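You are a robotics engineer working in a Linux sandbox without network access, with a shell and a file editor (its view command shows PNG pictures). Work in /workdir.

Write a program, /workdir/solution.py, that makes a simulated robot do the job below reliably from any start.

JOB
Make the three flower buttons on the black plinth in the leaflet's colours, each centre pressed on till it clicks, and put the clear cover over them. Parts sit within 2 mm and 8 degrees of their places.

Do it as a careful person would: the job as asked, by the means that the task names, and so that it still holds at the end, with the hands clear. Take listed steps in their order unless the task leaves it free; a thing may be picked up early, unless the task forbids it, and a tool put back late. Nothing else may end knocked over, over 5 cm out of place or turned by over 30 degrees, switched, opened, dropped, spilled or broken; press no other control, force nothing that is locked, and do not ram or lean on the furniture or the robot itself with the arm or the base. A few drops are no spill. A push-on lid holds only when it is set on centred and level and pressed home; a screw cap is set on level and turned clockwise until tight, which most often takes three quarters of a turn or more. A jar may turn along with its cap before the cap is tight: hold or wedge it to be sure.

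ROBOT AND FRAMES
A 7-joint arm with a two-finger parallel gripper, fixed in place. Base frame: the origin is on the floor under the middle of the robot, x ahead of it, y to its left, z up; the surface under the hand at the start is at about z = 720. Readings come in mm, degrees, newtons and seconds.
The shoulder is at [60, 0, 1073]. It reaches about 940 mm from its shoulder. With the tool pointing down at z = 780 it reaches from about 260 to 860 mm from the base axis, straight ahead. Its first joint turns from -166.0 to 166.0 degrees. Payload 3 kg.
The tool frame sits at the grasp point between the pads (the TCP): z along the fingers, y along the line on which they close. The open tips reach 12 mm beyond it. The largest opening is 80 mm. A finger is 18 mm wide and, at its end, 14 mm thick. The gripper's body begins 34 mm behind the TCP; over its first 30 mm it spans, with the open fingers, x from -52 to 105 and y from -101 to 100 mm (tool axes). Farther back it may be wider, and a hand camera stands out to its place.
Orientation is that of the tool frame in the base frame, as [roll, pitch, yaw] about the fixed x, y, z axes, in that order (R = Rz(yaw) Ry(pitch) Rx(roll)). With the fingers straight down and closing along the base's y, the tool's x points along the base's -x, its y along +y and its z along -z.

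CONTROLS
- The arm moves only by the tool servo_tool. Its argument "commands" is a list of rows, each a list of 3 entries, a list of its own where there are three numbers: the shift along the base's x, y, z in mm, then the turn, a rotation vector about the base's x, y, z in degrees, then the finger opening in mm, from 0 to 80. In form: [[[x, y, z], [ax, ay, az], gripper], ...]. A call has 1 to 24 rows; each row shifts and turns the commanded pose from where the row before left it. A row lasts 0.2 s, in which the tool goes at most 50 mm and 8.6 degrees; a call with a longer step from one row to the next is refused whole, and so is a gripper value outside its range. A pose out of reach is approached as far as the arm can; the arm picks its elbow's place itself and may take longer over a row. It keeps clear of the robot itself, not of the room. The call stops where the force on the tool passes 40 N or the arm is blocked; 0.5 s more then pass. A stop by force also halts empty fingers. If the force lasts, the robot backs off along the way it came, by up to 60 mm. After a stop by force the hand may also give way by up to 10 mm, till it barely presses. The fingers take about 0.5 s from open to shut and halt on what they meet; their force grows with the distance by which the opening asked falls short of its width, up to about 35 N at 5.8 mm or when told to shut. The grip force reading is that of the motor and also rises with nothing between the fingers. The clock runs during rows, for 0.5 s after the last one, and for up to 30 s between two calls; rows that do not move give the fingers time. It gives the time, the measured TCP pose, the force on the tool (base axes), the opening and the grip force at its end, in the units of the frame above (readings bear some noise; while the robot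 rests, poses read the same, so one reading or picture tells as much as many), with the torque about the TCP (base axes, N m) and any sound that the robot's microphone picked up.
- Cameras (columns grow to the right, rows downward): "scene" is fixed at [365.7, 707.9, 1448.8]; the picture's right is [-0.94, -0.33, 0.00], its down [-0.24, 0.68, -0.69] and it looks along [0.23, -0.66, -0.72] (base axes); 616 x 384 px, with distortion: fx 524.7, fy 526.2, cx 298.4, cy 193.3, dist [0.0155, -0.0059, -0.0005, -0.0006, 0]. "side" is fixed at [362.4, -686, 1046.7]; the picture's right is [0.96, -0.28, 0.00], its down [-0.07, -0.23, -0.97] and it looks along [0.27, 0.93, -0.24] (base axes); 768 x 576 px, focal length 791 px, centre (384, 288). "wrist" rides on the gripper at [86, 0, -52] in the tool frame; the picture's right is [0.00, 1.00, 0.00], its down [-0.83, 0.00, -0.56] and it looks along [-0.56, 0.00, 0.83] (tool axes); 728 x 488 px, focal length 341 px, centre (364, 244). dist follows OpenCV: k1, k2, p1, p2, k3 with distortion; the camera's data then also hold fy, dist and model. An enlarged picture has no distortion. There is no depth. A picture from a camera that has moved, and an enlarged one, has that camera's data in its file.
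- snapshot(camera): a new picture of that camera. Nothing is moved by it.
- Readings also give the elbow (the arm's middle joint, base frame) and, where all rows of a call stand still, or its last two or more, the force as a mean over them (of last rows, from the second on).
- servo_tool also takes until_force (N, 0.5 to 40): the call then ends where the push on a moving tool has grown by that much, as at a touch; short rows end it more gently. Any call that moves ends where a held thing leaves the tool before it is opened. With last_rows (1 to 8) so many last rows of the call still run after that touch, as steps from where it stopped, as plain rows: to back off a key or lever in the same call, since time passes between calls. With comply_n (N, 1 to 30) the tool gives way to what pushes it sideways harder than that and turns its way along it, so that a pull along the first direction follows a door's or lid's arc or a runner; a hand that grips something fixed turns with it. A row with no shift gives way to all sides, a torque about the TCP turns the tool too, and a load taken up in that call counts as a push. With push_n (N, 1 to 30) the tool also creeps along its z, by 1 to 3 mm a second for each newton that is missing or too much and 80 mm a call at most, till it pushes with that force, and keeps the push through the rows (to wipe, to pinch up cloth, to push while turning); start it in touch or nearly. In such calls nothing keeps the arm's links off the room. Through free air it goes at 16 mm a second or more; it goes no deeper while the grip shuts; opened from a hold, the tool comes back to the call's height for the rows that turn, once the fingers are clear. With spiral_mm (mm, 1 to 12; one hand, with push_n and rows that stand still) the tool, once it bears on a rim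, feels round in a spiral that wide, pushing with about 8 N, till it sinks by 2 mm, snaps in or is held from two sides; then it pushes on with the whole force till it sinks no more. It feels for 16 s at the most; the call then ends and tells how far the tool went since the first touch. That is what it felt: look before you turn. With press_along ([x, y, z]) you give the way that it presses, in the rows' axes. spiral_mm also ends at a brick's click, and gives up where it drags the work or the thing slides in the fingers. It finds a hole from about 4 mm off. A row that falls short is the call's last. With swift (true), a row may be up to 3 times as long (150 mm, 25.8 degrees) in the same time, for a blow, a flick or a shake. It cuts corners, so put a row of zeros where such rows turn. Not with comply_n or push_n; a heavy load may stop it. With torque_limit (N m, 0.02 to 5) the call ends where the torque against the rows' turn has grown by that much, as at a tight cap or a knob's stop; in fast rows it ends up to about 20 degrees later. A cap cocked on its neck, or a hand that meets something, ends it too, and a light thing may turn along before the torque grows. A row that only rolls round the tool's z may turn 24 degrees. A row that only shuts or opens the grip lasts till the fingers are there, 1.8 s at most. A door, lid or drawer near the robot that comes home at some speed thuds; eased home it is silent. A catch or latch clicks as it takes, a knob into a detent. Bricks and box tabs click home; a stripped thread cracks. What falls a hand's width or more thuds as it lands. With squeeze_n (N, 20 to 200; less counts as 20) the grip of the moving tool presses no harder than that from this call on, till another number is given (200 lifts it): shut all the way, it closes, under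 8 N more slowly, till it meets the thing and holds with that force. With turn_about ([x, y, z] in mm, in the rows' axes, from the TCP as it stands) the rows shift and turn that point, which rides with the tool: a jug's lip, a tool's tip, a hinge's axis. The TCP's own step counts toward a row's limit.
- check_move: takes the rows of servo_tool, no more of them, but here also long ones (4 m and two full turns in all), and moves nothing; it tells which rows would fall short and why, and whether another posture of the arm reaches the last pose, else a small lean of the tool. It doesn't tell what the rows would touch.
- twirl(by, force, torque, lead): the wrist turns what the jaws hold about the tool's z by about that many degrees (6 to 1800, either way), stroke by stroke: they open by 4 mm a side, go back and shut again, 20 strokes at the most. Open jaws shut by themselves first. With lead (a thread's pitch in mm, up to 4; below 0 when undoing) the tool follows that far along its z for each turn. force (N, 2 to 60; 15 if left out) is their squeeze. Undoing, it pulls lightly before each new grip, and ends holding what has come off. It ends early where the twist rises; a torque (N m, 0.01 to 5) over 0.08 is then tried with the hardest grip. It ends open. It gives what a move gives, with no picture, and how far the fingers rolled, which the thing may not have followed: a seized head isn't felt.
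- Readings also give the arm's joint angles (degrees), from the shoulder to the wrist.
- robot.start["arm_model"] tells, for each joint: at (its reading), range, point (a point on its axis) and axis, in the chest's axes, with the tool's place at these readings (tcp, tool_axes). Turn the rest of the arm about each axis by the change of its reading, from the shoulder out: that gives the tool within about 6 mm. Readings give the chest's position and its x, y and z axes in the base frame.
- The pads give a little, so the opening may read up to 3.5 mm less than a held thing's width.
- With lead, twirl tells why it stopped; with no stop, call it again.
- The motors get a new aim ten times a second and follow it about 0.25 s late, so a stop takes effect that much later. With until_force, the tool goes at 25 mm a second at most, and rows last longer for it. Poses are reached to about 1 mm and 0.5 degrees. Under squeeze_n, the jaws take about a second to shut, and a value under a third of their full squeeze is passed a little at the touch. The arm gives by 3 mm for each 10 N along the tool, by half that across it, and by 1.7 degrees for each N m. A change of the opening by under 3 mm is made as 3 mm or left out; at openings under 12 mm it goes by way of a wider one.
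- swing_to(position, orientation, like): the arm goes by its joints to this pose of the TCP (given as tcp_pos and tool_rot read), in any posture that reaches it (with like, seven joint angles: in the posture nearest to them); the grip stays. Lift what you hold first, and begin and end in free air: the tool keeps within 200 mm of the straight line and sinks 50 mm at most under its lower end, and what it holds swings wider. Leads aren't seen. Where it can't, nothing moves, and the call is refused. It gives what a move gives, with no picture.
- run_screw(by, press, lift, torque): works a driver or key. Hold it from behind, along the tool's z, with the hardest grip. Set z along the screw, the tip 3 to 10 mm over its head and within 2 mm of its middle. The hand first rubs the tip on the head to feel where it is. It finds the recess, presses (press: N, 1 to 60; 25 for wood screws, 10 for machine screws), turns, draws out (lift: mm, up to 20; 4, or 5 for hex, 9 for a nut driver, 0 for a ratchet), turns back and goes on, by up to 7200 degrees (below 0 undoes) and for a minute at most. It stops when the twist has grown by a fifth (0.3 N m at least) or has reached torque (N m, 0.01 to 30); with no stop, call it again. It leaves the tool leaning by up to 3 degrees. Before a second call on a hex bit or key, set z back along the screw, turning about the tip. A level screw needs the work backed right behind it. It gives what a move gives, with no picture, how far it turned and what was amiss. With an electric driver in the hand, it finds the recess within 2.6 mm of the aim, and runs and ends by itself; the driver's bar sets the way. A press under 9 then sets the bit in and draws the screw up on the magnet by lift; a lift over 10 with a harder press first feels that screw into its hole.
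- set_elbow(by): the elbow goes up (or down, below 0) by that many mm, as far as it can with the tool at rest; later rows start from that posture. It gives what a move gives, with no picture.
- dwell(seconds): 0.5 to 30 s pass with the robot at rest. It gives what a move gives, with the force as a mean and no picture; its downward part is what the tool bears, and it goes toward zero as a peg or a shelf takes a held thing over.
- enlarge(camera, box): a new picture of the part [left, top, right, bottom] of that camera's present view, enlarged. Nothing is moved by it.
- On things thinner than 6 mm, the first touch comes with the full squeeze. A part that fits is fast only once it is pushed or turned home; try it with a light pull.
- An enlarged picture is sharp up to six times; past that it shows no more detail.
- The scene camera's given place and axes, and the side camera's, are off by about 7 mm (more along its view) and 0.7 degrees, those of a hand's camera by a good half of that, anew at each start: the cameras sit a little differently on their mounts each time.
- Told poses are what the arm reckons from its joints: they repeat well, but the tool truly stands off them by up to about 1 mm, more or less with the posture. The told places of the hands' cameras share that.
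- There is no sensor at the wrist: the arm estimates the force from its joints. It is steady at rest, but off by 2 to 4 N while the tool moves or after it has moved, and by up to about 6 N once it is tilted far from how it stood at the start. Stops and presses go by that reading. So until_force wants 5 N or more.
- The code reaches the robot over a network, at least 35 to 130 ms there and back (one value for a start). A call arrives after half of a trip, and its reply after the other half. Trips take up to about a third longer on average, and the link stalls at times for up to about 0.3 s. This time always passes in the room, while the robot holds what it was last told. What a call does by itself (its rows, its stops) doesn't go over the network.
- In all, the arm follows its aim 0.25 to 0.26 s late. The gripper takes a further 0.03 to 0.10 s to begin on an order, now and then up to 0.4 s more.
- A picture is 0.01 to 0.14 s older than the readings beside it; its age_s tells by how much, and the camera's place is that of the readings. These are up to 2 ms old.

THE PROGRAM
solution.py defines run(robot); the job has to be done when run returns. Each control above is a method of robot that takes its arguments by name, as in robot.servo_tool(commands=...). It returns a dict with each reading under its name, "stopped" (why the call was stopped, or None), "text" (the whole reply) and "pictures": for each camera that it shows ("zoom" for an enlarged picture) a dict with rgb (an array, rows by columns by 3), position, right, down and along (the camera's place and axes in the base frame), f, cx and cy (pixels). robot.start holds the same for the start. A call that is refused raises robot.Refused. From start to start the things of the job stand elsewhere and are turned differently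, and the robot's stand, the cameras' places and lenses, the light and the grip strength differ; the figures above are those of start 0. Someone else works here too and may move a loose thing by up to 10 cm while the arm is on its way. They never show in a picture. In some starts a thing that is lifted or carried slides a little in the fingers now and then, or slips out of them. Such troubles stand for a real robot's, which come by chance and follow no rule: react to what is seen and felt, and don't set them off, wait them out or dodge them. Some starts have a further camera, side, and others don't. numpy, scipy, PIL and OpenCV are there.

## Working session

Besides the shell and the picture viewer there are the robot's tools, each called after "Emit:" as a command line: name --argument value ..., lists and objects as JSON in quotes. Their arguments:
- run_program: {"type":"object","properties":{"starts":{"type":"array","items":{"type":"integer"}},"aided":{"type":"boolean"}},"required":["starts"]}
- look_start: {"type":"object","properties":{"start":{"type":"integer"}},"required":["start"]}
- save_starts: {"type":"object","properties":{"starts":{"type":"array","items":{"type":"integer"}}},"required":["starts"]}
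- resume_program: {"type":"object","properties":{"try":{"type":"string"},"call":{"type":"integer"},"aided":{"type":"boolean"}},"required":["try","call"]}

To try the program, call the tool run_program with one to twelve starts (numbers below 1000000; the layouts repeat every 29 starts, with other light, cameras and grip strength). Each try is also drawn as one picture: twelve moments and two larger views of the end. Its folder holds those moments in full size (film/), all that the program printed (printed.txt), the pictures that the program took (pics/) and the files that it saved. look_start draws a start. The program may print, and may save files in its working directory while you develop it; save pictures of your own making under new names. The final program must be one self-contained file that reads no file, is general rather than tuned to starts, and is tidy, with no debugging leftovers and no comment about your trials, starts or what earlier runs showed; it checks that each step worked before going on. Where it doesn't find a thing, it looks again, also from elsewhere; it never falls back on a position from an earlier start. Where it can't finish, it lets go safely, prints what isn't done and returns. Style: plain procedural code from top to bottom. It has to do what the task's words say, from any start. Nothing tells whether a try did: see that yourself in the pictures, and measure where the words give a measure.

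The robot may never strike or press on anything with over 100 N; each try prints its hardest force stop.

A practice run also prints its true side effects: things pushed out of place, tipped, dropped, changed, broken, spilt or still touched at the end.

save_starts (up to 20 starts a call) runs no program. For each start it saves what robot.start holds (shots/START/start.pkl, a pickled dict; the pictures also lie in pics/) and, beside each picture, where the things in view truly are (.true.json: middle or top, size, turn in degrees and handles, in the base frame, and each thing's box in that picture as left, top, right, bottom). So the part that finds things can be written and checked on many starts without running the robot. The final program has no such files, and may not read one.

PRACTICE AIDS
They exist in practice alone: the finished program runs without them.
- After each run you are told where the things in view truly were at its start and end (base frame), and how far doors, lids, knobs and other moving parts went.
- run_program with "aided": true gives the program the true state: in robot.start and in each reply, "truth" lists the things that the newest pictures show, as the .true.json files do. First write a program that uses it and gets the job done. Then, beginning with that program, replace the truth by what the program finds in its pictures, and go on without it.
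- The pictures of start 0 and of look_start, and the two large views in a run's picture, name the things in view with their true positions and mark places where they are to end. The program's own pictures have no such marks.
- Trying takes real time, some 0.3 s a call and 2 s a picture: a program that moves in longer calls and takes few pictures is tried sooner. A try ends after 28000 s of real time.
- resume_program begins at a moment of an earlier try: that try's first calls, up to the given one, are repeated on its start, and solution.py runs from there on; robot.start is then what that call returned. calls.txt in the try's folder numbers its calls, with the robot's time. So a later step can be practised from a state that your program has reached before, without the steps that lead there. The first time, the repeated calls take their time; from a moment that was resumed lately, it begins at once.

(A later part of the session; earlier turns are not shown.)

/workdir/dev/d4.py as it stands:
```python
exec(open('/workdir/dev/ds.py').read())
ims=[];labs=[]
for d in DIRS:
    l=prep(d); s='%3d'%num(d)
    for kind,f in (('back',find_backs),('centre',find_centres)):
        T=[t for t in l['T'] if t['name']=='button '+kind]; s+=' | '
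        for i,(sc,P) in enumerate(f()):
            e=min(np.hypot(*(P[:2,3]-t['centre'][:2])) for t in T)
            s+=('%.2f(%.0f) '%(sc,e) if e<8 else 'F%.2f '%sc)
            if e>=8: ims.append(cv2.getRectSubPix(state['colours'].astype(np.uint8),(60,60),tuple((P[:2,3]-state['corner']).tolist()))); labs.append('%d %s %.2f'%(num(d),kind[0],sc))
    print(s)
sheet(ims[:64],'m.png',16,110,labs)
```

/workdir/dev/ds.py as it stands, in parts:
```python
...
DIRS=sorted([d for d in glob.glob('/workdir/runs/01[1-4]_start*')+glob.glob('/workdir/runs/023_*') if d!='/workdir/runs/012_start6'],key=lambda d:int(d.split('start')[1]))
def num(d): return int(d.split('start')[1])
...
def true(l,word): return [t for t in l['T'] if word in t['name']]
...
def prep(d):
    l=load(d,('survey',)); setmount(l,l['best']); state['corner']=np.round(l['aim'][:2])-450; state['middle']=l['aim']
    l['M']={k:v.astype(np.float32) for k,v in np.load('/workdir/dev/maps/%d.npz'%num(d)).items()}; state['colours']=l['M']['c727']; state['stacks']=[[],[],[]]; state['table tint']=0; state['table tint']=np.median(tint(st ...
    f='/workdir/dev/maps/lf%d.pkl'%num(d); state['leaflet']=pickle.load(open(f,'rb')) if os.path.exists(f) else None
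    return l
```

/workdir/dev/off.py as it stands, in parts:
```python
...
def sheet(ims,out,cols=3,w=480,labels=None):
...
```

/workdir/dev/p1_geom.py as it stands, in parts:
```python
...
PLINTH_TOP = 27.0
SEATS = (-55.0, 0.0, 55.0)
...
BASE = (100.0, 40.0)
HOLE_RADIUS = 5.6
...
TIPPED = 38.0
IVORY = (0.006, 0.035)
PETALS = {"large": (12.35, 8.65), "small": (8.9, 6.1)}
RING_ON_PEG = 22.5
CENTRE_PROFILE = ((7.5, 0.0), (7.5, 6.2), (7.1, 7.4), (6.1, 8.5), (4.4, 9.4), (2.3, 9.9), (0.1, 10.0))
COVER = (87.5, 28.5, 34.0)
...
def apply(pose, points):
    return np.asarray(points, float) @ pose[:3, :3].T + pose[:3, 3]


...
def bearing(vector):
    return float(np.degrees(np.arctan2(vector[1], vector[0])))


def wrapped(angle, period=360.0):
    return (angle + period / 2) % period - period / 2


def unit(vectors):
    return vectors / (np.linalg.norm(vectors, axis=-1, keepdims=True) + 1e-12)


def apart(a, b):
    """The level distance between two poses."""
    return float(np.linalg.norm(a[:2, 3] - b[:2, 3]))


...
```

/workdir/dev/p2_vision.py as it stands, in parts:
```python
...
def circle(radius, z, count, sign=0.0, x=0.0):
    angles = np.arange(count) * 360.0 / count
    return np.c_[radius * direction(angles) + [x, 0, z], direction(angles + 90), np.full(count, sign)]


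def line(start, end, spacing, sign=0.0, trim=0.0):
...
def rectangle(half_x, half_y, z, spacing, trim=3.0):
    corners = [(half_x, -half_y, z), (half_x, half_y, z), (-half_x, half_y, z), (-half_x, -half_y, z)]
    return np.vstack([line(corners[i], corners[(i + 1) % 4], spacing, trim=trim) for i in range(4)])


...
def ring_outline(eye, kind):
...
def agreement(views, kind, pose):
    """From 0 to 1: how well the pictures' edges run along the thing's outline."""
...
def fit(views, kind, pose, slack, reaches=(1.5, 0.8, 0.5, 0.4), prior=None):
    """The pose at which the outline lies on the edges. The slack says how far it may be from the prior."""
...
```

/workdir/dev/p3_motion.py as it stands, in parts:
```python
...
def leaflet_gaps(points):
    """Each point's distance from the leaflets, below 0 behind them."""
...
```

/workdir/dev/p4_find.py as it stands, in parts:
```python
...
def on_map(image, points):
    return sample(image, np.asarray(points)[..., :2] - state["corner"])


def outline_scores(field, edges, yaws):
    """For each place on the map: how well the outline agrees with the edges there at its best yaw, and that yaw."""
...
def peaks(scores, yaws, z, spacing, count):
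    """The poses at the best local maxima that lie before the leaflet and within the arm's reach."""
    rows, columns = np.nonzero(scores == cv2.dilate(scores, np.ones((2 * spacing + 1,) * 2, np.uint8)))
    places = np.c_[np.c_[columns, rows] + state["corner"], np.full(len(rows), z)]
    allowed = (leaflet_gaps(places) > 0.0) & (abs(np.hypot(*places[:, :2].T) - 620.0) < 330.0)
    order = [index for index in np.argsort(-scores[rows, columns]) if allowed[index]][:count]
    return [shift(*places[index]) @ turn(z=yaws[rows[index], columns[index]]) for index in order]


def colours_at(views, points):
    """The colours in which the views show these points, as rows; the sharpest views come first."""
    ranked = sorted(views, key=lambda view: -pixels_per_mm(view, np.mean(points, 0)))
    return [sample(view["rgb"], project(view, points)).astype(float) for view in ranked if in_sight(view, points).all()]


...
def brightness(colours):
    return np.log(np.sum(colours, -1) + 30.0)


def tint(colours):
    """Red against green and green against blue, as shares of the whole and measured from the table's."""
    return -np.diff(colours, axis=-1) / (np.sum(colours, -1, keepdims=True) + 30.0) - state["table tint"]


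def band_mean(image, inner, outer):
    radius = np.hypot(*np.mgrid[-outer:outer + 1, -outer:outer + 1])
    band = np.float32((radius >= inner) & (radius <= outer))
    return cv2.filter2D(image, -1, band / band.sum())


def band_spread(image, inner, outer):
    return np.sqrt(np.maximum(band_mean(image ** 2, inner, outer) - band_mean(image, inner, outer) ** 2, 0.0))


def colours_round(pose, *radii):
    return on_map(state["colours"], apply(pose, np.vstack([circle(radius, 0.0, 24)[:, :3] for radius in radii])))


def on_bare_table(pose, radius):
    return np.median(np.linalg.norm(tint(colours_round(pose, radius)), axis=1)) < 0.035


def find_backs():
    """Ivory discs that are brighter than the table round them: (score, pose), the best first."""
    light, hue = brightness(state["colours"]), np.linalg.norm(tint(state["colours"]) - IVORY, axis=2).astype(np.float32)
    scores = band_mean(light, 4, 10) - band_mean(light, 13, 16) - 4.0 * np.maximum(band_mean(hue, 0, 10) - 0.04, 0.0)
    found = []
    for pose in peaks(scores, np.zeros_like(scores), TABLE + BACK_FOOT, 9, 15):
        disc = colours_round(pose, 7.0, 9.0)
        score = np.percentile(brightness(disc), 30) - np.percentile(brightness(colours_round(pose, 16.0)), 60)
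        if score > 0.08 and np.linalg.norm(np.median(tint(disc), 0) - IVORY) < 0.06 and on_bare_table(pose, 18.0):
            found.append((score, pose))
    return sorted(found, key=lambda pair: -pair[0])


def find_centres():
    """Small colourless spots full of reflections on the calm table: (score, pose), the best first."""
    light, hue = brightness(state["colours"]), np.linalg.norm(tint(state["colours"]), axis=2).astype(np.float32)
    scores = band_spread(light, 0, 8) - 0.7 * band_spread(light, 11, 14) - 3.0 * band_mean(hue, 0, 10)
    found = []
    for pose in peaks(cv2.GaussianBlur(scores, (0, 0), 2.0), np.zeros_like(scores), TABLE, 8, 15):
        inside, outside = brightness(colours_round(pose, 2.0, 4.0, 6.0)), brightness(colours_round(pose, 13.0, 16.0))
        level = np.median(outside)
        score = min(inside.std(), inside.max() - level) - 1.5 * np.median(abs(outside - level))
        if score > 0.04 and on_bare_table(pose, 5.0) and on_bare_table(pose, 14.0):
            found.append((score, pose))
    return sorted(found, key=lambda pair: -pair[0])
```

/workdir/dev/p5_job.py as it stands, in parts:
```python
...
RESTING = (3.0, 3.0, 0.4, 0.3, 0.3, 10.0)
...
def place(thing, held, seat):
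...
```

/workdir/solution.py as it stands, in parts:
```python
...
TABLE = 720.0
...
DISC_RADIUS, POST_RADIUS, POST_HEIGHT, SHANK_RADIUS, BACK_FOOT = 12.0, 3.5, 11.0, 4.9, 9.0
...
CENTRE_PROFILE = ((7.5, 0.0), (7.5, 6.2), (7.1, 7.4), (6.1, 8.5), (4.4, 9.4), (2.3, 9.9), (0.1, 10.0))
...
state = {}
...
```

View /workdir/dev/m.png

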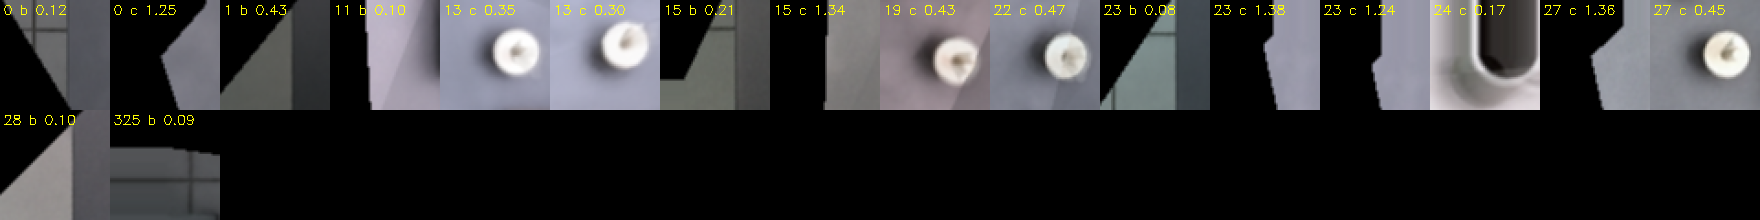

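```bash
cd /workdir/dev; python3 - <<'E'
s=open('p4_find.py').read()
s=s.replace('''    allowed = (leaflet_gaps(places) > 0.0) & (abs(np.hypot(*places[:, :2].T) - 620.0) < 330.0)
''','''    allowed = (leaflet_gaps(places) > 0.0) & (abs(np.hypot(*places[:, :2].T) - 630.0) < 330.0)
    allowed &= distance_transform_edt(state["colours"].sum(2) > 1.0)[rows, columns] > 20.0
''')
s=s.replace('TABLE + BACK_FOOT, 9, 15)','TABLE + BACK_FOOT, 9, 80)').replace('TABLE, 8, 15)','TABLE, 8, 80)')
s=s.replace('''        score = min(inside.std(), inside.max() - level) - 1.5 * np.median(abs(outside - level))
''','''        score = min(inside.std(), inside.max() - level) - 0.5 * np.percentile(abs(outside - level), 85)
''')
open('p4_find.py','w').write(s)
E
python3 d4.py
```

```text
  0 | 0.67(0) 0.67(1) 0.58(1) F0.25 F0.20 F0.19 F0.15 F0.11 F0.10 F0.10  | 0.34(4) F0.32 0.32(3) F0.32 0.28(4) F0.28 F0.19 F0.18 F0.13 F0.13 F0.12 F0.12 F0.11 F0.09 F0.09 F0.08 F0.07 F0.07 F0.07 F0.07 F0.07 F0.06 F0.05 F0.05 F0.05 F0.05 F0.05 F0.05 F0.05 F0.05 F0.04 F0.04 
  1 | 0.85(1) 0.78(2) 0.66(1) F0.21 F0.16 F0.15 F0.15 F0.12 F0.12 F0.11 F0.10 F0.08  | 0.38(4) 0.33(3) 0.32(3) F0.32 F0.30 F0.19 F0.17 F0.15 F0.14 F0.14 F0.12 F0.12 F0.12 F0.11 F0.11 F0.10 F0.10 F0.09 F0.09 F0.09 F0.08 F0.08 F0.08 F0.07 F0.07 F0.07 F0.06 F0.06 F0.06 F0.06 F0.05 F0.05 F0.05 F0.05 F0.05 
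  2 | 0.49(2) 0.45(2) 0.30(1) F0.20 F0.19 F0.15 F0.13 F0.10 F0.09 F0.08  | F0.31 0.29(1) 0.27(1) F0.25 0.25(2) F0.21 F0.19 F0.15 F0.11 F0.10 F0.09 F0.07 F0.06 F0.06 F0.05 F0.05 F0.04 F0.04 F0.04 F0.04 
  3 | 0.80(2) 0.76(2) 0.32(1) F0.29 F0.12 F0.09  | 0.37(3) 0.33(3) F0.31 0.28(4) F0.27 F0.27 F0.19 F0.18 F0.14 F0.12 F0.11 F0.11 F0.11 F0.10 F0.10 F0.10 F0.10 F0.09 F0.09 F0.09 F0.09 F0.08 F0.08 F0.08 F0.07 F0.07 F0.07 F0.07 F0.07 F0.06 F0.06 F0.06 F0.05 F0.05 F0.05 F0.05 F0.05 F0.05 F0.04 F0.04 F0.04 F0.04 F0.04 
  4 | 0.56(1) 0.49(1) 0.47(0) F0.22 F0.17 F0.17 F0.10  | 0.37(3) F0.35 0.28(4) 0.26(4) F0.23 F0.21 F0.14 F0.11 F0.11 F0.10 F0.09 F0.09 F0.07 F0.06 F0.06 F0.06 F0.06 F0.06 F0.05 F0.05 F0.05 F0.04 F0.04 
  5 | 0.83(1) 0.78(1) 0.76(1) F0.37 F0.27 F0.15 F0.09 F0.08 F0.08  | 0.30(5) 0.27(4) F0.26 F0.25 0.24(4) F0.19 F0.13 F0.12 F0.11 F0.11 F0.11 F0.10 F0.10 F0.10 F0.09 F0.09 F0.09 F0.09 F0.09 F0.09 F0.08 F0.08 F0.07 F0.06 F0.06 F0.06 F0.06 F0.06 F0.06 F0.06 F0.06 F0.06 F0.06 F0.05 F0.05 F0.05 F0.05 F0.05 F0.05 F0.05 F0.05 F0.05 F0.05 F0.04 
  6 | 0.34(2) 0.29(1) 0.28(1) F0.14 F0.13 F0.11 F0.11  | F0.22 0.21(2) 0.20(4) 0.20(3) F0.15 F0.14 F0.14 F0.14 F0.12 F0.11 F0.11 F0.06 F0.05 
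  7 | 0.66(1) 0.48(0) 0.40(0) F0.39 F0.27 F0.23 F0.18 F0.13 F0.12 F0.11 F0.11  | F0.33 0.31(4) 0.27(4) 0.27(4) F0.26 F0.20 F0.20 F0.17 F0.12 F0.11 F0.10 F0.09 F0.09 F0.08 F0.08 F0.08 F0.08 F0.08 F0.08 F0.07 F0.07 F0.07 F0.06 F0.06 F0.06 F0.06 F0.05 F0.05 F0.05 
  8 | 0.75(2) 0.67(1) 0.51(1) F0.31 F0.23 F0.14 F0.08 F0.08  | 0.34(1) 0.31(1) F0.29 F0.27 0.27(4) F0.26 F0.24 F0.19 F0.07 F0.07 F0.07 F0.07 F0.07 F0.06 F0.06 F0.06 F0.06 F0.06 F0.05 F0.05 F0.05 F0.05 F0.05 F0.05 F0.04 F0.04 F0.04 F0.04 
  9 | 0.59(1) 0.43(1) 0.33(1) F0.21 F0.18 F0.17 F0.14 F0.13 F0.09 F0.08 F0.08  | 0.29(3) 0.27(3) 0.25(3) F0.24 F0.21 F0.20 F0.16 F0.16 F0.10 F0.09 F0.08 F0.08 F0.07 F0.07 F0.07 F0.07 F0.07 F0.06 F0.06 F0.06 F0.06 F0.05 F0.05 F0.05 F0.04 F0.04 
 10 | 0.72(1) 0.65(2) 0.53(2) F0.44 F0.18 F0.15 F0.12 F0.11 F0.10 F0.10 F0.09  | 0.43(4) 0.41(2) F0.36 0.34(2) F0.24 F0.18 F0.13 F0.11 F0.11 F0.11 F0.10 F0.10 F0.09 F0.09 F0.08 F0.08 F0.08 F0.07 F0.07 F0.07 F0.07 F0.07 F0.07 F0.06 F0.06 F0.06 F0.05 F0.05 F0.05 F0.05 F0.05 F0.04 F0.04 F0.04 F0.04 F0.04 F0.04 
 11 | 0.38(1) 0.36(1) 0.18(1) F0.12 F0.12 F0.12 F0.08  | 0.21(3) F0.21 F0.21 F0.21 0.20(3) 0.19(3) F0.19 F0.18 F0.18 F0.18 F0.16 F0.15 F0.14 F0.13 F0.11 F0.11 F0.08 F0.07 F0.07 F0.06 F0.06 F0.05 F0.05 F0.05 F0.05 F0.05 F0.05 
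 12 | 0.60(1) 0.56(1) 0.35(0) F0.21 F0.19 F0.16 F0.11 F0.10 F0.09  | 0.28(4) F0.28 0.25(4) 0.25(4) F0.25 F0.21 F0.14 F0.14 F0.12 F0.11 F0.11 F0.09 F0.09 F0.09 F0.08 F0.08 F0.08 F0.08 F0.07 F0.07 F0.06 F0.05 F0.05 F0.05 F0.05 F0.04 F0.04 
 13 | 0.43(1) 0.41(1) 0.36(1) F0.19 F0.10  | F0.27 0.26(4) 0.24(3) F0.24 0.23(4) F0.12 F0.10 F0.09 F0.09 F0.09 F0.09 F0.06 F0.06 F0.06 F0.05 F0.05 F0.05 F0.04 F0.04 
 14 | 0.86(1) 0.71(1) 0.62(2) F0.18 F0.17 F0.12 F0.12 F0.12 F0.10  | 0.39(2) F0.35 0.31(1) 0.30(1) F0.24 F0.13 F0.13 F0.10 F0.09 F0.09 F0.08 F0.08 F0.07 F0.06 F0.06 F0.06 F0.06 F0.05 F0.05 F0.05 F0.05 F0.04 F0.04 F0.04 
 15 | 0.71(2) 0.63(4) 0.60(3) F0.25 F0.16 F0.13 F0.12 F0.12 F0.11 F0.10 F0.10 F0.09  | F0.35 0.27(3) 0.25(3) 0.25(2) F0.23 F0.19 F0.18 F0.14 F0.13 F0.13 F0.11 F0.11 F0.11 F0.09 F0.09 F0.09 F0.08 F0.07 F0.07 F0.07 F0.07 F0.06 F0.06 F0.06 F0.06 F0.05 F0.05 F0.05 F0.04 F0.04 F0.04 F0.04 F0.04 F0.04 
 16 | 0.56(3) 0.53(4) 0.48(2) F0.22 F0.16 F0.10  | 0.31(4) 0.29(3) F0.29 F0.25 F0.15 F0.14 F0.12 F0.08 F0.08 F0.08 F0.07 F0.06 F0.06 F0.06 F0.06 F0.06 F0.05 F0.05 F0.05 F0.05 F0.05 F0.04 F0.04 F0.04 F0.04 
 17 | 0.60(0) 0.58(1) 0.51(1) F0.38 F0.23 F0.23 F0.16 F0.13 F0.10 F0.09 F0.09 F0.09 F0.09  | 0.32(3) 0.31(4) 0.30(4) F0.26 F0.26 F0.20 F0.20 F0.14 F0.12 F0.11 F0.11 F0.10 F0.09 F0.09 F0.09 F0.08 F0.08 F0.07 F0.07 F0.07 F0.07 F0.06 F0.06 F0.05 F0.05 F0.04 
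 18 | 0.82(1) 0.78(0) 0.71(0) F0.28 F0.25 F0.25 F0.23 F0.23 F0.21 F0.18 F0.17 F0.17 F0.14 F0.13 F0.13 F0.09 F0.08  | 0.31(4) 0.30(4) 0.29(3) F0.27 F0.16 F0.14 F0.12 F0.10 F0.10 F0.10 F0.10 F0.10 F0.09 F0.09 F0.08 F0.07 F0.06 F0.06 F0.06 F0.06 F0.05 F0.05 F0.05 F0.04 
 19 | 0.57(1) F0.52 0.32(1) 0.32(2) F0.21 F0.18 F0.15 F0.14 F0.11  | F0.36 0.29(2) 0.27(2) 0.24(3) F0.21 F0.20 F0.14 F0.13 F0.13 F0.13 F0.11 F0.10 F0.10 F0.08 F0.08 F0.08 F0.08 F0.07 F0.07 F0.05 F0.05 F0.05 F0.04 
 20 | 0.58(0) 0.56(1) 0.55(1) F0.24 F0.18 F0.13 F0.13 F0.13 F0.11 F0.10 F0.09 F0.08  | 0.38(3) 0.32(4) 0.32(3) F0.32 F0.30 F0.19 F0.17 F0.13 F0.12 F0.12 F0.09 F0.07 F0.07 F0.07 F0.06 F0.06 F0.05 F0.05 F0.05 F0.04 F0.04 F0.04 F0.04 
 21 | 0.58(1) 0.50(2) 0.47(1) F0.26 F0.22 F0.17 F0.16 F0.15 F0.13 F0.09 F0.08  | F0.31 0.29(3) 0.29(3) 0.28(3) F0.26 F0.24 F0.23 F0.21 F0.18 F0.17 F0.13 F0.12 F0.12 F0.11 F0.10 F0.09 F0.08 F0.08 F0.07 F0.07 F0.07 F0.07 F0.06 F0.06 F0.06 F0.05 F0.05 F0.04 F0.04 F0.04 F0.04 
 22 | 0.57(2) 0.45(3) 0.41(1) F0.09  | F0.40 0.34(3) 0.29(2) 0.29(2) F0.24 F0.21 F0.20 F0.15 F0.14 F0.14 F0.13 F0.10 F0.10 F0.08 F0.08 F0.08 F0.07 F0.07 F0.06 F0.06 F0.05 F0.04 F0.04 
 23 | 0.72(1) 0.72(1) 0.58(2) F0.20 F0.18 F0.17 F0.16 F0.15 F0.13 F0.12 F0.12 F0.11 F0.11 F0.11 F0.09 F0.08 F0.08  | 0.48(4) 0.44(2) 0.35(2) F0.29 F0.28 F0.22 F0.16 F0.13 F0.12 F0.12 F0.12 F0.11 F0.10 F0.09 F0.09 F0.09 F0.09 F0.09 F0.09 F0.08 F0.07 F0.07 F0.07 F0.07 F0.06 F0.06 F0.06 F0.06 F0.06 F0.05 F0.05 F0.05 F0.05 F0.04 F0.04 
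 24 | 0.60(1) 0.50(1) 0.48(2) F0.19 F0.13 F0.13 F0.10 F0.09 F0.08  | 0.40(2) F0.34 F0.28 0.28(3) F0.26 0.26(2) F0.18 F0.13 F0.13 F0.11 F0.11 F0.10 F0.08 F0.08 F0.07 F0.07 F0.07 F0.07 F0.07 F0.07 F0.06 F0.06 F0.06 F0.05 F0.05 F0.05 F0.05 F0.05 F0.04 F0.04 
 25 | 0.77(0) 0.76(0) 0.72(0) F0.33 F0.25 F0.17 F0.15 F0.15 F0.10 F0.09 F0.09  | 0.38(4) 0.37(4) 0.35(4) F0.27 F0.25 F0.20 F0.19 F0.17 F0.17 F0.15 F0.14 F0.13 F0.13 F0.13 F0.13 F0.12 F0.12 F0.10 F0.10 F0.10 F0.10 F0.09 F0.09 F0.08 F0.08 F0.07 F0.07 F0.07 F0.07 F0.07 F0.06 F0.06 F0.06 F0.06 F0.06 F0.06 F0.05 F0.05 F0.05 F0.05 F0.04 F0.04 F0.04 F0.04 
 26 | 0.68(2) 0.53(1) 0.46(2) F0.25 F0.16 F0.09  | 0.29(3) 0.28(3) F0.26 F0.26 F0.26 0.25(2) F0.13 F0.13 F0.10 F0.09 F0.08 F0.07 F0.07 F0.06 F0.06 F0.06 F0.05 F0.04 F0.04 F0.04 
 27 | 0.89(2) 0.57(2) 0.54(2) F0.48 F0.26 F0.17 F0.17 F0.16 F0.15 F0.14 F0.13 F0.12 F0.11 F0.11 F0.11 F0.10 F0.09 F0.08 F0.08  | 0.45(4) F0.39 0.38(3) F0.36 F0.35 0.30(2) F0.25 F0.16 F0.14 F0.14 F0.13 F0.13 F0.12 F0.11 F0.10 F0.10 F0.09 F0.09 F0.08 F0.08 F0.08 F0.07 F0.07 F0.07 F0.07 F0.07 F0.06 F0.06 F0.06 F0.06 F0.06 F0.06 F0.06 F0.05 F0.05 F0.05 F0.05 F0.05 F0.05 F0.05 F0.05 F0.04 F0.04 F0.04 F0.04 
 28 | 0.80(1) 0.75(2) 0.71(2) F0.25 F0.19 F0.16 F0.16 F0.13 F0.12 F0.11 F0.08  | 0.39(3) 0.36(2) 0.33(3) F0.31 F0.30 F0.20 F0.17 F0.13 F0.12 F0.12 F0.11 F0.11 F0.11 F0.10 F0.09 F0.08 F0.08 F0.08 F0.07 F0.07 F0.07 F0.06 F0.06 F0.06 F0.06 F0.05 F0.05 
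325 | 0.52(2) 0.48(1) 0.45(1) F0.20 F0.15 F0.15 F0.13 F0.13 F0.11 F0.09  | 0.28(3) 0.28(2) 0.26(3) F0.25 F0.22 F0.17 F0.14 F0.13 F0.11 F0.10 F0.09 F0.09 F0.08 F0.07 F0.07 F0.07 F0.05 F0.05 F0.04 F0.04 F0.04 F0.04 
```

View /workdir/dev/m.png

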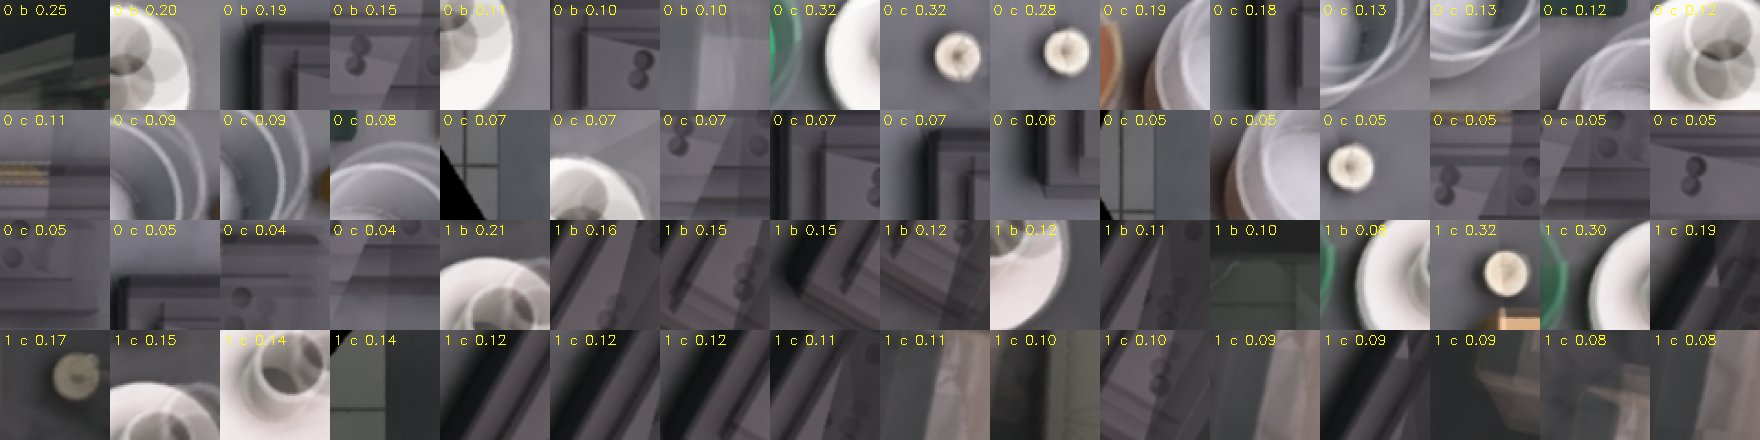

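```bash
cd /workdir/dev; python3 - <<'E'
s=open('p4_find.py').read()
s=s[:s.index('def find_backs')]
s+='''def roundness(field, radius):
    """For each place on the map, how well a circle near it agrees with the edges."""
    return cv2.dilate(outline_scores(field, circle(radius, 0.0, 60), [0.0])[0].astype(np.float32), np.ones((7, 7), np.uint8))


def find_backs(field):
    """Ivory discs that are brighter than the table round them: (score, pose), the best first."""
    light, hue = brightness(state["colours"]), np.linalg.norm(tint(state["colours"]) - IVORY, axis=2).astype(np.float32)
    rounds = roundness(field, DISC_RADIUS)
    scores = band_mean(light, 4, 10) - band_mean(light, 13, 16) - 4.0 * np.maximum(band_mean(hue, 0, 10) - 0.04, 0.0)
    found = []
    for pose in peaks(scores * rounds, np.zeros_like(scores), TABLE + BACK_FOOT, 9, 40):
        disc, outside = colours_round(pose, 7.0, 9.0), brightness(colours_round(pose, 16.0))
        score = min(np.percentile(brightness(disc), 30) - np.percentile(outside, 60), 0.3) * on_map(rounds, pose[:3, 3])
        if np.linalg.norm(np.median(tint(disc), 0) - IVORY) < 0.06 and on_bare_table(pose, 18.0):
            found.append((float(score), pose))
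    return sorted((pair for pair in found if pair[0] > 0.04), key=lambda pair: -pair[0])


def find_centres(field, backs):
    """Small colourless spots full of reflections on the calm table: (score, pose), the best first."""
    light, hue = brightness(state["colours"]), np.linalg.norm(tint(state["colours"]), axis=2).astype(np.float32)
    rounds = roundness(field, CENTRE_PROFILE[0][0] + 0.3)
    scores = cv2.GaussianBlur(band_spread(light, 0, 9) - 3.0 * band_mean(hue, 0, 8), (0, 0), 2.0)
    found = []
    for pose in peaks(np.maximum(scores, 0.0) * band_mean(rounds, 0, 3) ** 2, np.zeros_like(scores), TABLE, 7, 80):
        inside, outside = brightness(colours_round(pose, 2.0, 4.0, 6.0)), brightness(colours_round(pose, 14.0, 17.0))
        level = np.median(outside)
        score = min(inside.std(), inside.max() - level) - np.percentile(abs(outside - level), 70)
        if on_bare_table(pose, 5.0) and on_bare_table(pose, 14.0) and all(apart(pose, back) > 14.0 for back in backs):
            found.append((float(score * on_map(rounds, pose[:3, 3])), pose))
    return sorted((pair for pair in found if pair[0] > 0.03), key=lambda pair: -pair[0])
'''
open('p4_find.py','w').write(s)
E
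cat > d4.py <<'E'
exec(open('/workdir/dev/ds.py').read())
ims=[];labs=[]
for d in DIRS:
    l=prep(d); s='%3d'%num(d); B=find_backs(l['M']['e729']); C=find_centres(l['M']['e725'],[p for _,p in B[:3]])
    for kind,f in (('back',B),('centre',C)):
        T=[t for t in l['T'] if t['name']=='button '+kind]; s+=' | '
        for i,(sc,P) in enumerate(f[:5]):
            e=min(np.hypot(*(P[:2,3]-t['centre'][:2])) for t in T)
            s+=('%.2f(%.0f) '%(sc,e) if e<8 else 'F%.2f '%sc)
            if e>=8: ims.append(cv2.getRectSubPix(state['colours'].astype(np.uint8),(60,60),tuple((P[:2,3]-state['corner']).tolist()))); labs.append('%d %s %.2f'%(num(d),kind[0],sc))
    print(s)
sheet(ims[:48],'m.png',16,110,labs)
E
python3 d4.py
```

```text
  0 | 0.29(0) 0.29(1) 0.29(1)  | 0.19(3) 0.16(1) 0.13(1) 
  1 | 0.30(1) 0.28(2) 0.26(1)  | 0.19(3) 0.15(0) 0.15(0) 
  2 | 0.29(1) 0.26(2) 0.26(2) F0.09 F0.05  | 0.14(6) 0.10(3) 0.08(3) 
  3 | 0.30(2) 0.29(2) 0.10(1) F0.06  | F0.16 0.15(0) 0.15(1) F0.10 F0.05 
  4 | 0.29(1) 0.28(0) 0.27(1) F0.07 F0.06  | 0.15(2) 0.13(3) 0.12(2) 
  5 | 0.30(1) 0.29(1) 0.29(1) F0.08 F0.05  | 0.10(1) F0.10 0.08(1) 0.07(1) 
  6 | 0.26(1) 0.26(1) 0.26(2) F0.11 F0.11  | 0.11(2) 0.09(7) 0.08(2) 
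  7 | 0.29(0) 0.28(1) 0.28(0) F0.07  | 0.17(1) 0.13(1) F0.09 0.08(1) 
  8 | 0.29(1) 0.29(2) 0.29(1) F0.10 F0.09  | 0.16(7) 0.15(6) 0.11(2) 
  9 | 0.29(1) 0.29(1) 0.28(1)  | 0.14(0) 0.13(2) 0.12(1) 
 10 | 0.30(1) 0.27(2) 0.27(2) F0.04  | 0.26(1) 0.20(1) 0.18(0) F0.03 
 11 | 0.25(1) 0.20(1) 0.16(1) F0.09 F0.07  | 0.10(2) 0.10(2) 0.07(1) F0.03 
 12 | 0.29(1) 0.29(0) 0.29(1) F0.05 F0.04  | 0.13(5) 0.13(2) 0.13(6) F0.13 
 13 | 0.29(1) 0.28(1) 0.27(1) F0.07 F0.07  | 0.12(3) 0.10(4) 0.09(6) 
 14 | 0.30(2) 0.29(1) 0.28(1) F0.04 F0.04  | 0.30(3) 0.18(1) F0.16 0.14(1) F0.04 
 15 | 0.26(3) 0.25(4) 0.25(2) F0.04 F0.04  | 0.15(3) 0.13(2) 0.11(1) 
 16 | 0.29(2) 0.29(3) 0.26(4)  | 0.15(4) 0.13(4) F0.12 
 17 | 0.29(0) 0.29(1) 0.28(1) F0.04 F0.04  | 0.19(3) 0.14(4) 0.10(1) F0.04 
 18 | 0.27(0) 0.24(1) 0.23(0) F0.10 F0.09  | 0.22(0) 0.15(1) 0.13(1) 
 19 | 0.29(1) 0.29(1) 0.29(2) F0.05  | 0.12(4) 0.11(3) 0.10(4) F0.09 
 20 | 0.30(0) 0.29(1) 0.27(1)  | 0.22(3) 0.16(2) 0.14(1) 
 21 | 0.30(1) 0.29(1) 0.29(2) F0.04  | 0.15(2) 0.14(3) 0.12(2) 
 22 | 0.29(2) 0.28(1) 0.28(3) F0.06 F0.05  | 0.14(2) 0.13(4) 0.11(1) 
 23 | 0.29(1) 0.27(1) 0.25(2) F0.09 F0.05  | 0.20(2) 0.18(1) 0.17(1) F0.04 
 24 | 0.30(1) 0.29(1) 0.28(2) F0.07 F0.06  | 0.18(1) 0.16(5) F0.13 0.11(1) 
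 25 | 0.30(0) 0.29(0) 0.26(0) F0.06 F0.04  | 0.35(4) 0.18(2) 0.16(1) F0.04 F0.03 
 26 | 0.28(1) 0.27(2) 0.26(2) F0.11 F0.08  | 0.13(4) 0.11(5) 0.09(1) 
 27 | 0.30(2) 0.29(2) 0.27(2) F0.05  | 0.29(4) 0.19(1) 0.16(1) 
 28 | 0.29(2) 0.27(1) 0.27(2) F0.06 F0.06  | 0.18(1) 0.15(1) 0.13(1) 
325 | 0.29(1) 0.28(1) 0.26(2) F0.05 F0.05  | 0.15(1) 0.13(5) 0.10(5) 
```

View /workdir/dev/m.png

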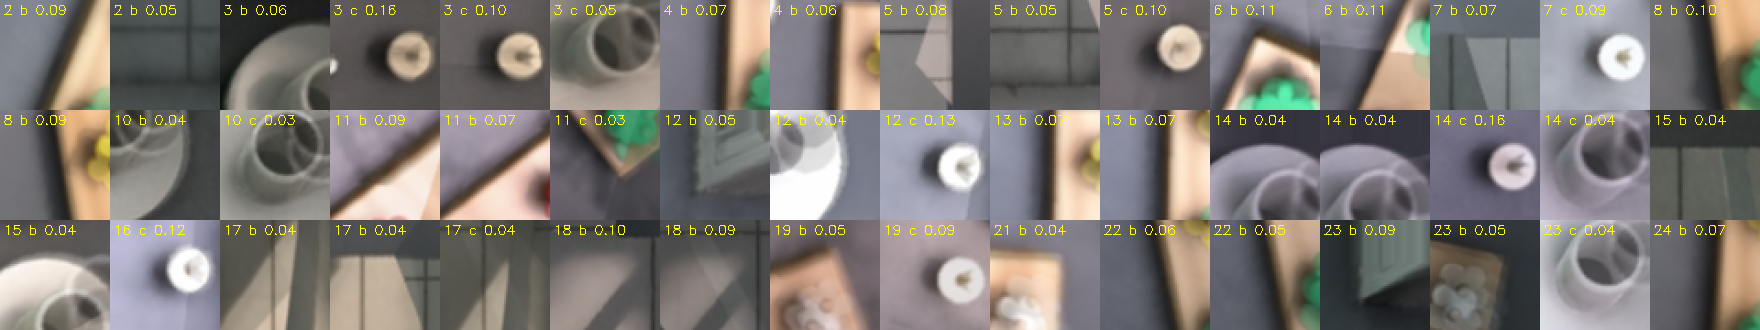

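```bash
cd /workdir/dev; python3 - <<'E'
s=open('p4_find.py').read()
s=s[:s.index('def find_centres')]
s=s.replace('''def colours_round(pose, *radii):
    return on_map(state["colours"], apply(pose, np.vstack([circle(radius, 0.0, 24)[:, :3] for radius in radii])))
''','''def round_about(image, pose, *radii):
    """A map's values on circles about a place."""
    return on_map(image, apply(pose, np.vstack([circle(radius, 0.0, 24)[:, :3] for radius in radii])))
''').replace('colours_round(pose,','round_about(state["colours"], pose,')
s=s.replace('''disc, outside = round_about(state["colours"], pose, 7.0, 9.0), brightness(round_about(state["colours"], pose, 16.0))''','''disc, outside = round_about(state["colours"], pose, 7.0, 9.0), round_about(light, pose, 16.0)''')
s+='''def find_centres(field, backs):
    """Small colourless spots full of reflections on the calm table: (score, pose), the best first."""
    light, hue = brightness(state["colours"]), np.linalg.norm(tint(state["colours"]), axis=2).astype(np.float32)
    for back in backs:
        cv2.circle(light, np.int32(back[:2, 3] - state["corner"]).tolist(), 14, float(np.median(round_about(light, back, 19.0))), -1)
    rounds = roundness(field, CENTRE_PROFILE[0][0] + 0.3)
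    gleam = cv2.dilate(light, np.ones((7, 7), np.uint8)) - band_mean(light, 11, 16)
    scores = band_mean(np.minimum(band_spread(light, 0, 8), gleam) - 3.0 * band_mean(hue, 0, 8), 0, 4) * band_mean(rounds, 0, 4)
    found = []
    for pose in peaks(scores, np.zeros_like(scores), TABLE, 7, 80):
        inside, outside = round_about(light, pose, 2.0, 4.0, 6.0), round_about(light, pose, 13.0, 16.0)
        level = np.median(outside)
        score = min(inside.std(), inside.max() - level) - np.percentile(abs(outside - level), 65)
        if on_bare_table(pose, 5.0) and on_bare_table(pose, 14.0):
            found.append((float(score * on_map(rounds, pose[:3, 3])), pose))
    return sorted((pair for pair in found if pair[0] > 0.03), key=lambda pair: -pair[0])
'''
open('p4_find.py','w').write(s)
s=open('d4.py').read()
s=s.replace("    print(s)\n","    print(s)\n").replace("        for i,(sc,P) in enumerate(f[:5]):","""        for t in T:
            if min(np.hypot(*(P[:2,3]-t['centre'][:2])) for _,P in f)>8: ims.insert(0,cv2.getRectSubPix(state['colours'].astype(np.uint8),(60,60),tuple((t['centre'][:2]-state['corner']).tolist()))); labs.insert(0,'%d MISS'%num(d))
        if kind=='back': s=s[:3]; continue
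        for i,(sc,P) in enumerate(f[:5]):""").replace("print(s)","print(s,end='\\n' if num(d)%2 else '   ')")
open('d4.py','w').write(s)
E
python3 d4.py
```

```text
  0 | 0.21(2) 0.17(1) 0.13(1)      1 | 0.21(3) 0.14(0) 0.14(0) F0.03 
  2 | 0.15(7) 0.09(2) 0.09(3)      3 | 0.19(1) 0.16(1) 0.16(0) F0.06 F0.04 
  4 | 0.15(2) 0.14(3) 0.12(2)      5 | 0.11(3) 0.10(1) 0.09(1) 
  6 | 0.11(2) 0.09(3) 0.08(1)      7 | 0.17(1) 0.15(2) 0.09(1) 
  8 | F0.19 0.16(4) 0.12(0)      9 | 0.17(1) 0.14(2) 0.13(1) 
 10 | 0.30(1) 0.21(1) 0.21(1) F0.07 F0.05     11 | 0.10(1) 0.09(1) 0.07(1) 
 12 | 0.15(3) 0.13(5) 0.12(4)     13 | 0.13(2) 0.11(4) 0.11(2) 
 14 | 0.34(4) 0.18(1) 0.15(1)     15 | 0.15(4) 0.13(2) 0.13(1) F0.06 
 16 | 0.14(4) 0.13(2)     17 | 0.18(2) 0.13(4) 0.10(1) F0.04 
 18 | 0.24(1) 0.16(1) 0.13(1)     19 | 0.13(1) 0.11(4) 0.10(1) 
 20 | 0.20(2) 0.17(2) 0.15(2)     21 | 0.15(2) 0.13(2) 0.13(2) 
 22 | 0.15(1) 0.13(0) 0.12(1)     23 | 0.26(3) 0.17(1) 0.15(1) F0.03 
 24 | 0.18(1) 0.16(3) 0.12(0) F0.07     25 | 0.33(3) 0.19(2) 0.16(1) F0.05 F0.05 
 26 | 0.14(3) 0.13(3) 0.10(1) F0.04     27 | 0.30(4) 0.23(2) 0.16(2) F0.04 
 28 | 0.23(2) 0.18(1) 0.15(1) F0.03    325 | 0.15(1) 0.12(2) 0.09(1) 
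```

View /workdir/dev/m.png

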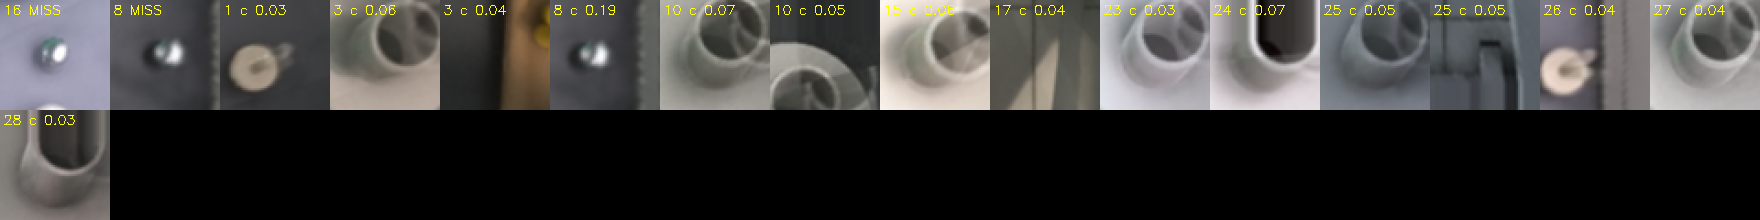

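```bash
cd /workdir/dev; python3 - <<'E'
s=open('p4_find.py').read()
s=s.replace('''def on_bare_table(pose, radius):
    return np.median(np.linalg.norm(tint(round_about(state["colours"], pose, radius)), axis=1)) < 0.035
''','''def colourfulness(pose, *radii):
    return np.median(np.linalg.norm(tint(round_about(state["colours"], pose, *radii)), axis=1))
''')
s=s.replace('on_bare_table(pose, 18.0)','colourfulness(pose, 18.0) < 0.035').replace('on_bare_table(pose, 5.0) and on_bare_table(pose, 14.0)','colourfulness(pose, 3.0, 6.0) < 0.07 and colourfulness(pose, 14.0) < 0.035')
s=s.replace('- 3.0 * band_mean(hue, 0, 8), 0, 4)','- 2.0 * band_mean(hue, 0, 8), 0, 4)')
s+='''

def colour_of(views, kind, pose):
    """The name of a ring's colour, by its petals."""
    offset, radius = PETALS[kind]
    seen = colours_at(views, apply(pose, circle(offset + 0.2 * radius, 1.5, 5)[:, :3]))
    if not seen:
        return None
    hue = tint(np.median(np.vstack(seen[:3]), 0))
    state["dbg"] = hue
    if np.linalg.norm(hue) < 0.09:
        return "white"
    return min(HUES[kind], key=lambda name: abs(wrapped(bearing(hue) - HUES[kind][name])))


def find_rings(views, field, kind):
    scores, yaws = outline_scores(field, ring_outline(np.array([0, 0, 1000.0]), kind), np.arange(0, 72, 6))
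    poses = [fit(views, kind, pose, RESTING, (2.0, 1.5)) for pose in peaks(scores, yaws, TABLE + RING_ON_PEG, 12, 10)]
    return sorted(((agreement(views, kind, pose), pose) for pose in poses), key=lambda pair: -pair[0])


def label_side(views, pose):
    """How much more golden the base's -y side is than its +y side."""
    golden = []
    for side in (-1, 1):
        spots = apply(pose, line((-30, side * BASE[1], -16.5), (30, side * BASE[1], -16.5), 3.0)[:, :3])
        facing = [view for view in views if side * unit(view["pose"][:3, 3] - spots.mean(0)) @ pose[:3, 1] > 0.2]
        golden.append(max([np.median(tint(colours).sum(1)) for colours in colours_at(facing, spots)], default=0.0))
    return golden[0] - golden[1]


def find_plinths(views, field):
    edges = np.vstack([circle(HOLE_RADIUS, 0.0, 36, x=x) for x in SEATS])
    scores, yaws = outline_scores(field, edges, np.arange(0, 180, 1.5))
    poses = [fit(views, "plinth", pose, RESTING, (2.0, 1.5)) for pose in peaks(scores, yaws, TABLE + PLINTH_TOP, 20, 8)]
    return sorted(((agreement(views, "plinth", pose), pose) for pose in poses), key=lambda pair: -pair[0])


def find_covers(views, field):
    scores, yaws = outline_scores(field, rectangle(COVER[0] - 1.0, COVER[1] - 1.0, 0.0, 1.0), np.arange(0, 180, 1.5))
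    poses = peaks(scores, yaws, TABLE + COVER[2], 12, 15)
    return [(on_map(scores.astype(np.float32), pose[:3, 3]), pose) for pose in poses]
'''
open('p4_find.py','w').write(s)
s=open('p1_geom.py').read()
s=s.replace('IVORY = (0.006, 0.035)\n','IVORY = (0.006, 0.035)\nHUES = {"large": {"orange": 45.0, "pink": -25.0, "green": 160.0}, "small": {"yellow": 80.0, "red": 0.0}}\n')
open('p1_geom.py','w').write(s)
E
cat > d5.py <<'E'
exec(open('/workdir/dev/ds.py').read())
H={}
for d in DIRS:
    l=prep(d); V=l['V']; s='%3d'%num(d); t0=time.time()
    for kind in PETALS:
        T=[t for t in l['T'] if t['name'].startswith(kind) and 'petal' in t['name']]; s+=' | '
        for sc,P in find_rings(V,l['M']['e742'],kind)[:4]:
            t=min(T,key=lambda t:np.hypot(*(P[:2,3]-t['centre'][:2]))); e=np.hypot(*(P[:2,3]-t['centre'][:2])); c=colour_of(V,kind,P)
            if e<5: H.setdefault(t['name'].split()[1],[]).append((np.linalg.norm(state['dbg']),bearing(state['dbg']))); s+='%.2f%s%s '%(sc,'' if c in t['name'] else '!'+str(c),'' if abs(wrapped(bearing(P[:3,0])-t['yaw'],72))<4 else 'Y')
            else: s+='F%.2f '%sc
    t=true(l,'plinth')[0]; s+='| '
    for sc,P in find_plinths(V,l['M']['e747'])[:2]:
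        e=np.hypot(*(P[:2,3]-t['centre'][:2])); g=label_side(V,P)
        s+='%.2f(%.0f %.0f g%.2f) '%(sc,e,wrapped(bearing(P[:3,0])+180*(g<0)-t['yaw']),abs(g)) if e<5 else 'F%.2f '%sc
    t=true(l,'cover')[0]; s+='| '
    for sc,P in find_covers(V,l['M']['e754'])[:4]:
        e=np.hypot(*(P[:2,3]-t['centre'][:2])); s+='%.2f(%.0f %.0f) '%(sc,e,wrapped(bearing(P[:3,0])-t['yaw'],180)) if e<8 else 'F%.2f '%sc
    print(s)
print('%.1fs'%(time.time()-t0))
for k,v in H.items(): print(k,len(v),np.min(v,0),np.median(v,0),np.max(v,0))
E
python3 d5.py
```

```text
  0 | 0.95 0.93 0.92 F0.44  | 0.92 0.89 0.87 F0.42 | 0.84(1 0 g0.25) F0.48 | 0.81(1 0) F0.61 F0.52 F0.52 
  1 | 0.96 0.93 0.92 F0.43  | 0.91 0.90 0.86 F0.48 | 0.81(1 -0 g0.03) F0.46 | 0.94(0 -0) F0.74 F0.63 F0.54 
  2 | 0.90 0.86 0.84 F0.40  | 0.80 0.80 0.78 F0.47 | 0.84(1 1 g0.25) F0.48 | 0.90(1 0) F0.59 F0.53 F0.48 
  3 | 0.94 0.91 0.90 F0.38  | 0.87 0.87 0.87 F0.53 | 0.84(1 0 g0.26) F0.50 | 0.88(0 -1) F0.72 F0.55 F0.54 
  4 | 0.93 0.88 0.87 F0.39  | 0.87 0.85 0.80 F0.44 | 0.80(0 -0 g0.26) F0.46 | 0.85(1 0) F0.61 F0.50 F0.46 
  5 | 0.95 0.91 0.91 F0.37  | 0.91 0.90 0.86 F0.49 | 0.92(0 0 g0.26) F0.53 | 0.88(1 0) F0.79 F0.53 F0.51 
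  6 | 0.95 0.94 0.94 F0.46  | 0.90 0.86 0.81 F0.40 | 0.79(0 179 g0.01) F0.49 | 0.87(0 -0) F0.60 F0.44 F0.43 
  7 | 0.91 0.88 0.87 F0.40  | 0.86 0.85 0.81 F0.45 | 0.80(1 0 g0.01) F0.46 | 0.91(1 0) F0.59 F0.58 F0.53 
  8 | 0.91 0.89 0.88 F0.39  | 0.86 0.85 0.84 F0.46 | 0.79(1 1 g0.00) F0.48 | 0.96(2 1) F0.59 F0.49 F0.47 
  9 | 0.95 0.95 0.94 F0.56  | 0.90 0.88 0.84 F0.61 | 0.81(1 0 g0.02) F0.50 | 0.93(1 2) F0.57 F0.54 F0.46 
 10 | 0.96 0.94 0.94 F0.46  | 0.92 0.89 0.85 F0.54 | 0.81(1 1 g0.26) F0.52 | 0.94(0 -1) F0.74 F0.73 F0.71 
 11 | 0.94 0.94 0.93 F0.41  | 0.90 0.86Y 0.71 F0.47 | 0.80(1 1 g0.01) F0.52 | 0.89(0 0) F0.64 F0.49 F0.49 
 12 | 0.95 0.92 0.91 F0.40  | 0.90 0.90 0.77 F0.41 | 0.83(0 0 g0.25) F0.50 | 0.90(0 1) F0.67 F0.58 F0.48 
 13 | 0.90 0.85 0.85 F0.41  | 0.82 0.81 0.73 F0.42 | 0.75(1 -0 g0.27) F0.45 | 0.79(2 -0) F0.57 F0.53 F0.53 
 14 | 0.92 0.90 0.90 F0.41  | 0.88 0.87 0.82 F0.59 | 0.91(1 0 g0.24) F0.52 | 0.83(1 0) F0.68 F0.50 F0.47 
 15 | 0.94 0.92 0.90 F0.45  | 0.88 0.88 0.85 F0.44 | 0.86(1 -0 g0.26) F0.53 | 0.95(0 0) F0.77 F0.50 F0.49 
 16 | 0.92 0.90 0.88 F0.39  | 0.87 0.86 0.82 F0.45 | 0.75(1 -0 g0.26) F0.47 | 0.84(2 0) F0.68 F0.64 F0.60 
 17 | 0.94 0.89 0.87 F0.45  | 0.90 0.89 0.87 F0.46 | 0.77(1 -0 g0.00) F0.47 | 0.92(0 -0) F0.61 F0.47 F0.45 
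 18 | 0.94 0.91 0.90 F0.36  | 0.89 0.87 0.83 F0.47 | 0.90(2 -0 g0.01) F0.52 | 0.89(1 0) F0.63 F0.54 F0.51 
 19 | 0.92 0.89 0.89 F0.43  | 0.89 0.88 0.83 F0.54 | 0.77(1 -180 g0.00) F0.45 | 0.94(1 0) F0.58 F0.56 F0.49 
 20 | 0.94 0.90 0.90 F0.36  | 0.91 0.89 0.83 F0.54 | 0.80(1 0 g0.21) F0.45 | 0.89(1 -0) F0.56 F0.50 F0.42 
 21 | 0.92 0.88 0.87 F0.59  | 0.86 0.84 0.80 F0.45 | 0.78(1 -0 g0.20) F0.53 | 0.84(1 0) F0.60 F0.55 F0.52 
 22 | 0.92 0.89 0.88 F0.46  | 0.87 0.86 0.81 F0.48 | 0.83(0 -0 g0.01) F0.48 | 0.92(2 0) F0.60 F0.53 F0.48 
 23 | 0.96 0.94 0.91 F0.44  | 0.92 0.90 0.85 F0.43 | 0.90(1 0 g0.22) F0.46 | 0.82(0 -0) F0.74 F0.56 F0.51 
 24 | 0.91 0.86 0.80 F0.41  | 0.85 0.84 0.78 F0.52 | 0.78(1 -0 g0.27) F0.47 | 0.92(0 0) F0.56 F0.55 F0.43 
 25 | 0.95 0.92 0.88 F0.43  | 0.88 0.86 0.80 F0.43 | 0.92(1 -0 g0.27) F0.54 | F0.80 0.77(1 -0) F0.51 F0.51 
 26 | 0.92 0.89 0.88 F0.39  | 0.87 0.84 0.75 F0.51 | 0.77(0 -180 g0.00) F0.55 | 0.84(0 1) F0.58 F0.53 F0.44 
 27 | 0.96 0.94 0.93 F0.38  | 0.93 0.91 0.87 F0.42 | 0.91(1 0 g0.01) F0.49 | 0.96(1 0) F0.62 F0.51 F0.47 
 28 | 0.96 0.93 0.92 F0.47  | 0.92 0.91 0.88 F0.51 | 0.91(0 0 g0.24) F0.51 | 0.87(1 0) F0.79 F0.73 F0.71 
325 | 0.94 0.93 0.92 F0.43  | 0.89 0.88 0.86 F0.40 | 0.80(0 -0 g0.00) F0.47 | 0.90(0 -0) F0.62 F0.59 F0.57 
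6.6s
green 30 [  0.29 150.62] [  0.38 152.38] [  0.42 154.47]
pink 30 [  0.26 -26.7 ] [  0.31 -20.64] [  0.35 -18.44]
orange 30 [ 0.24 38.78] [ 0.33 45.63] [ 0.42 60.39]
red 30 [ 0.35 -3.99] [ 0.46 -1.69] [0.58 0.49]
yellow 30 [ 0.14 74.82] [ 0.3  81.69] [ 0.41 92.31]
white 30 [ 0.01 47.68] [ 0.02 88.08] [  0.04 163.41]
```

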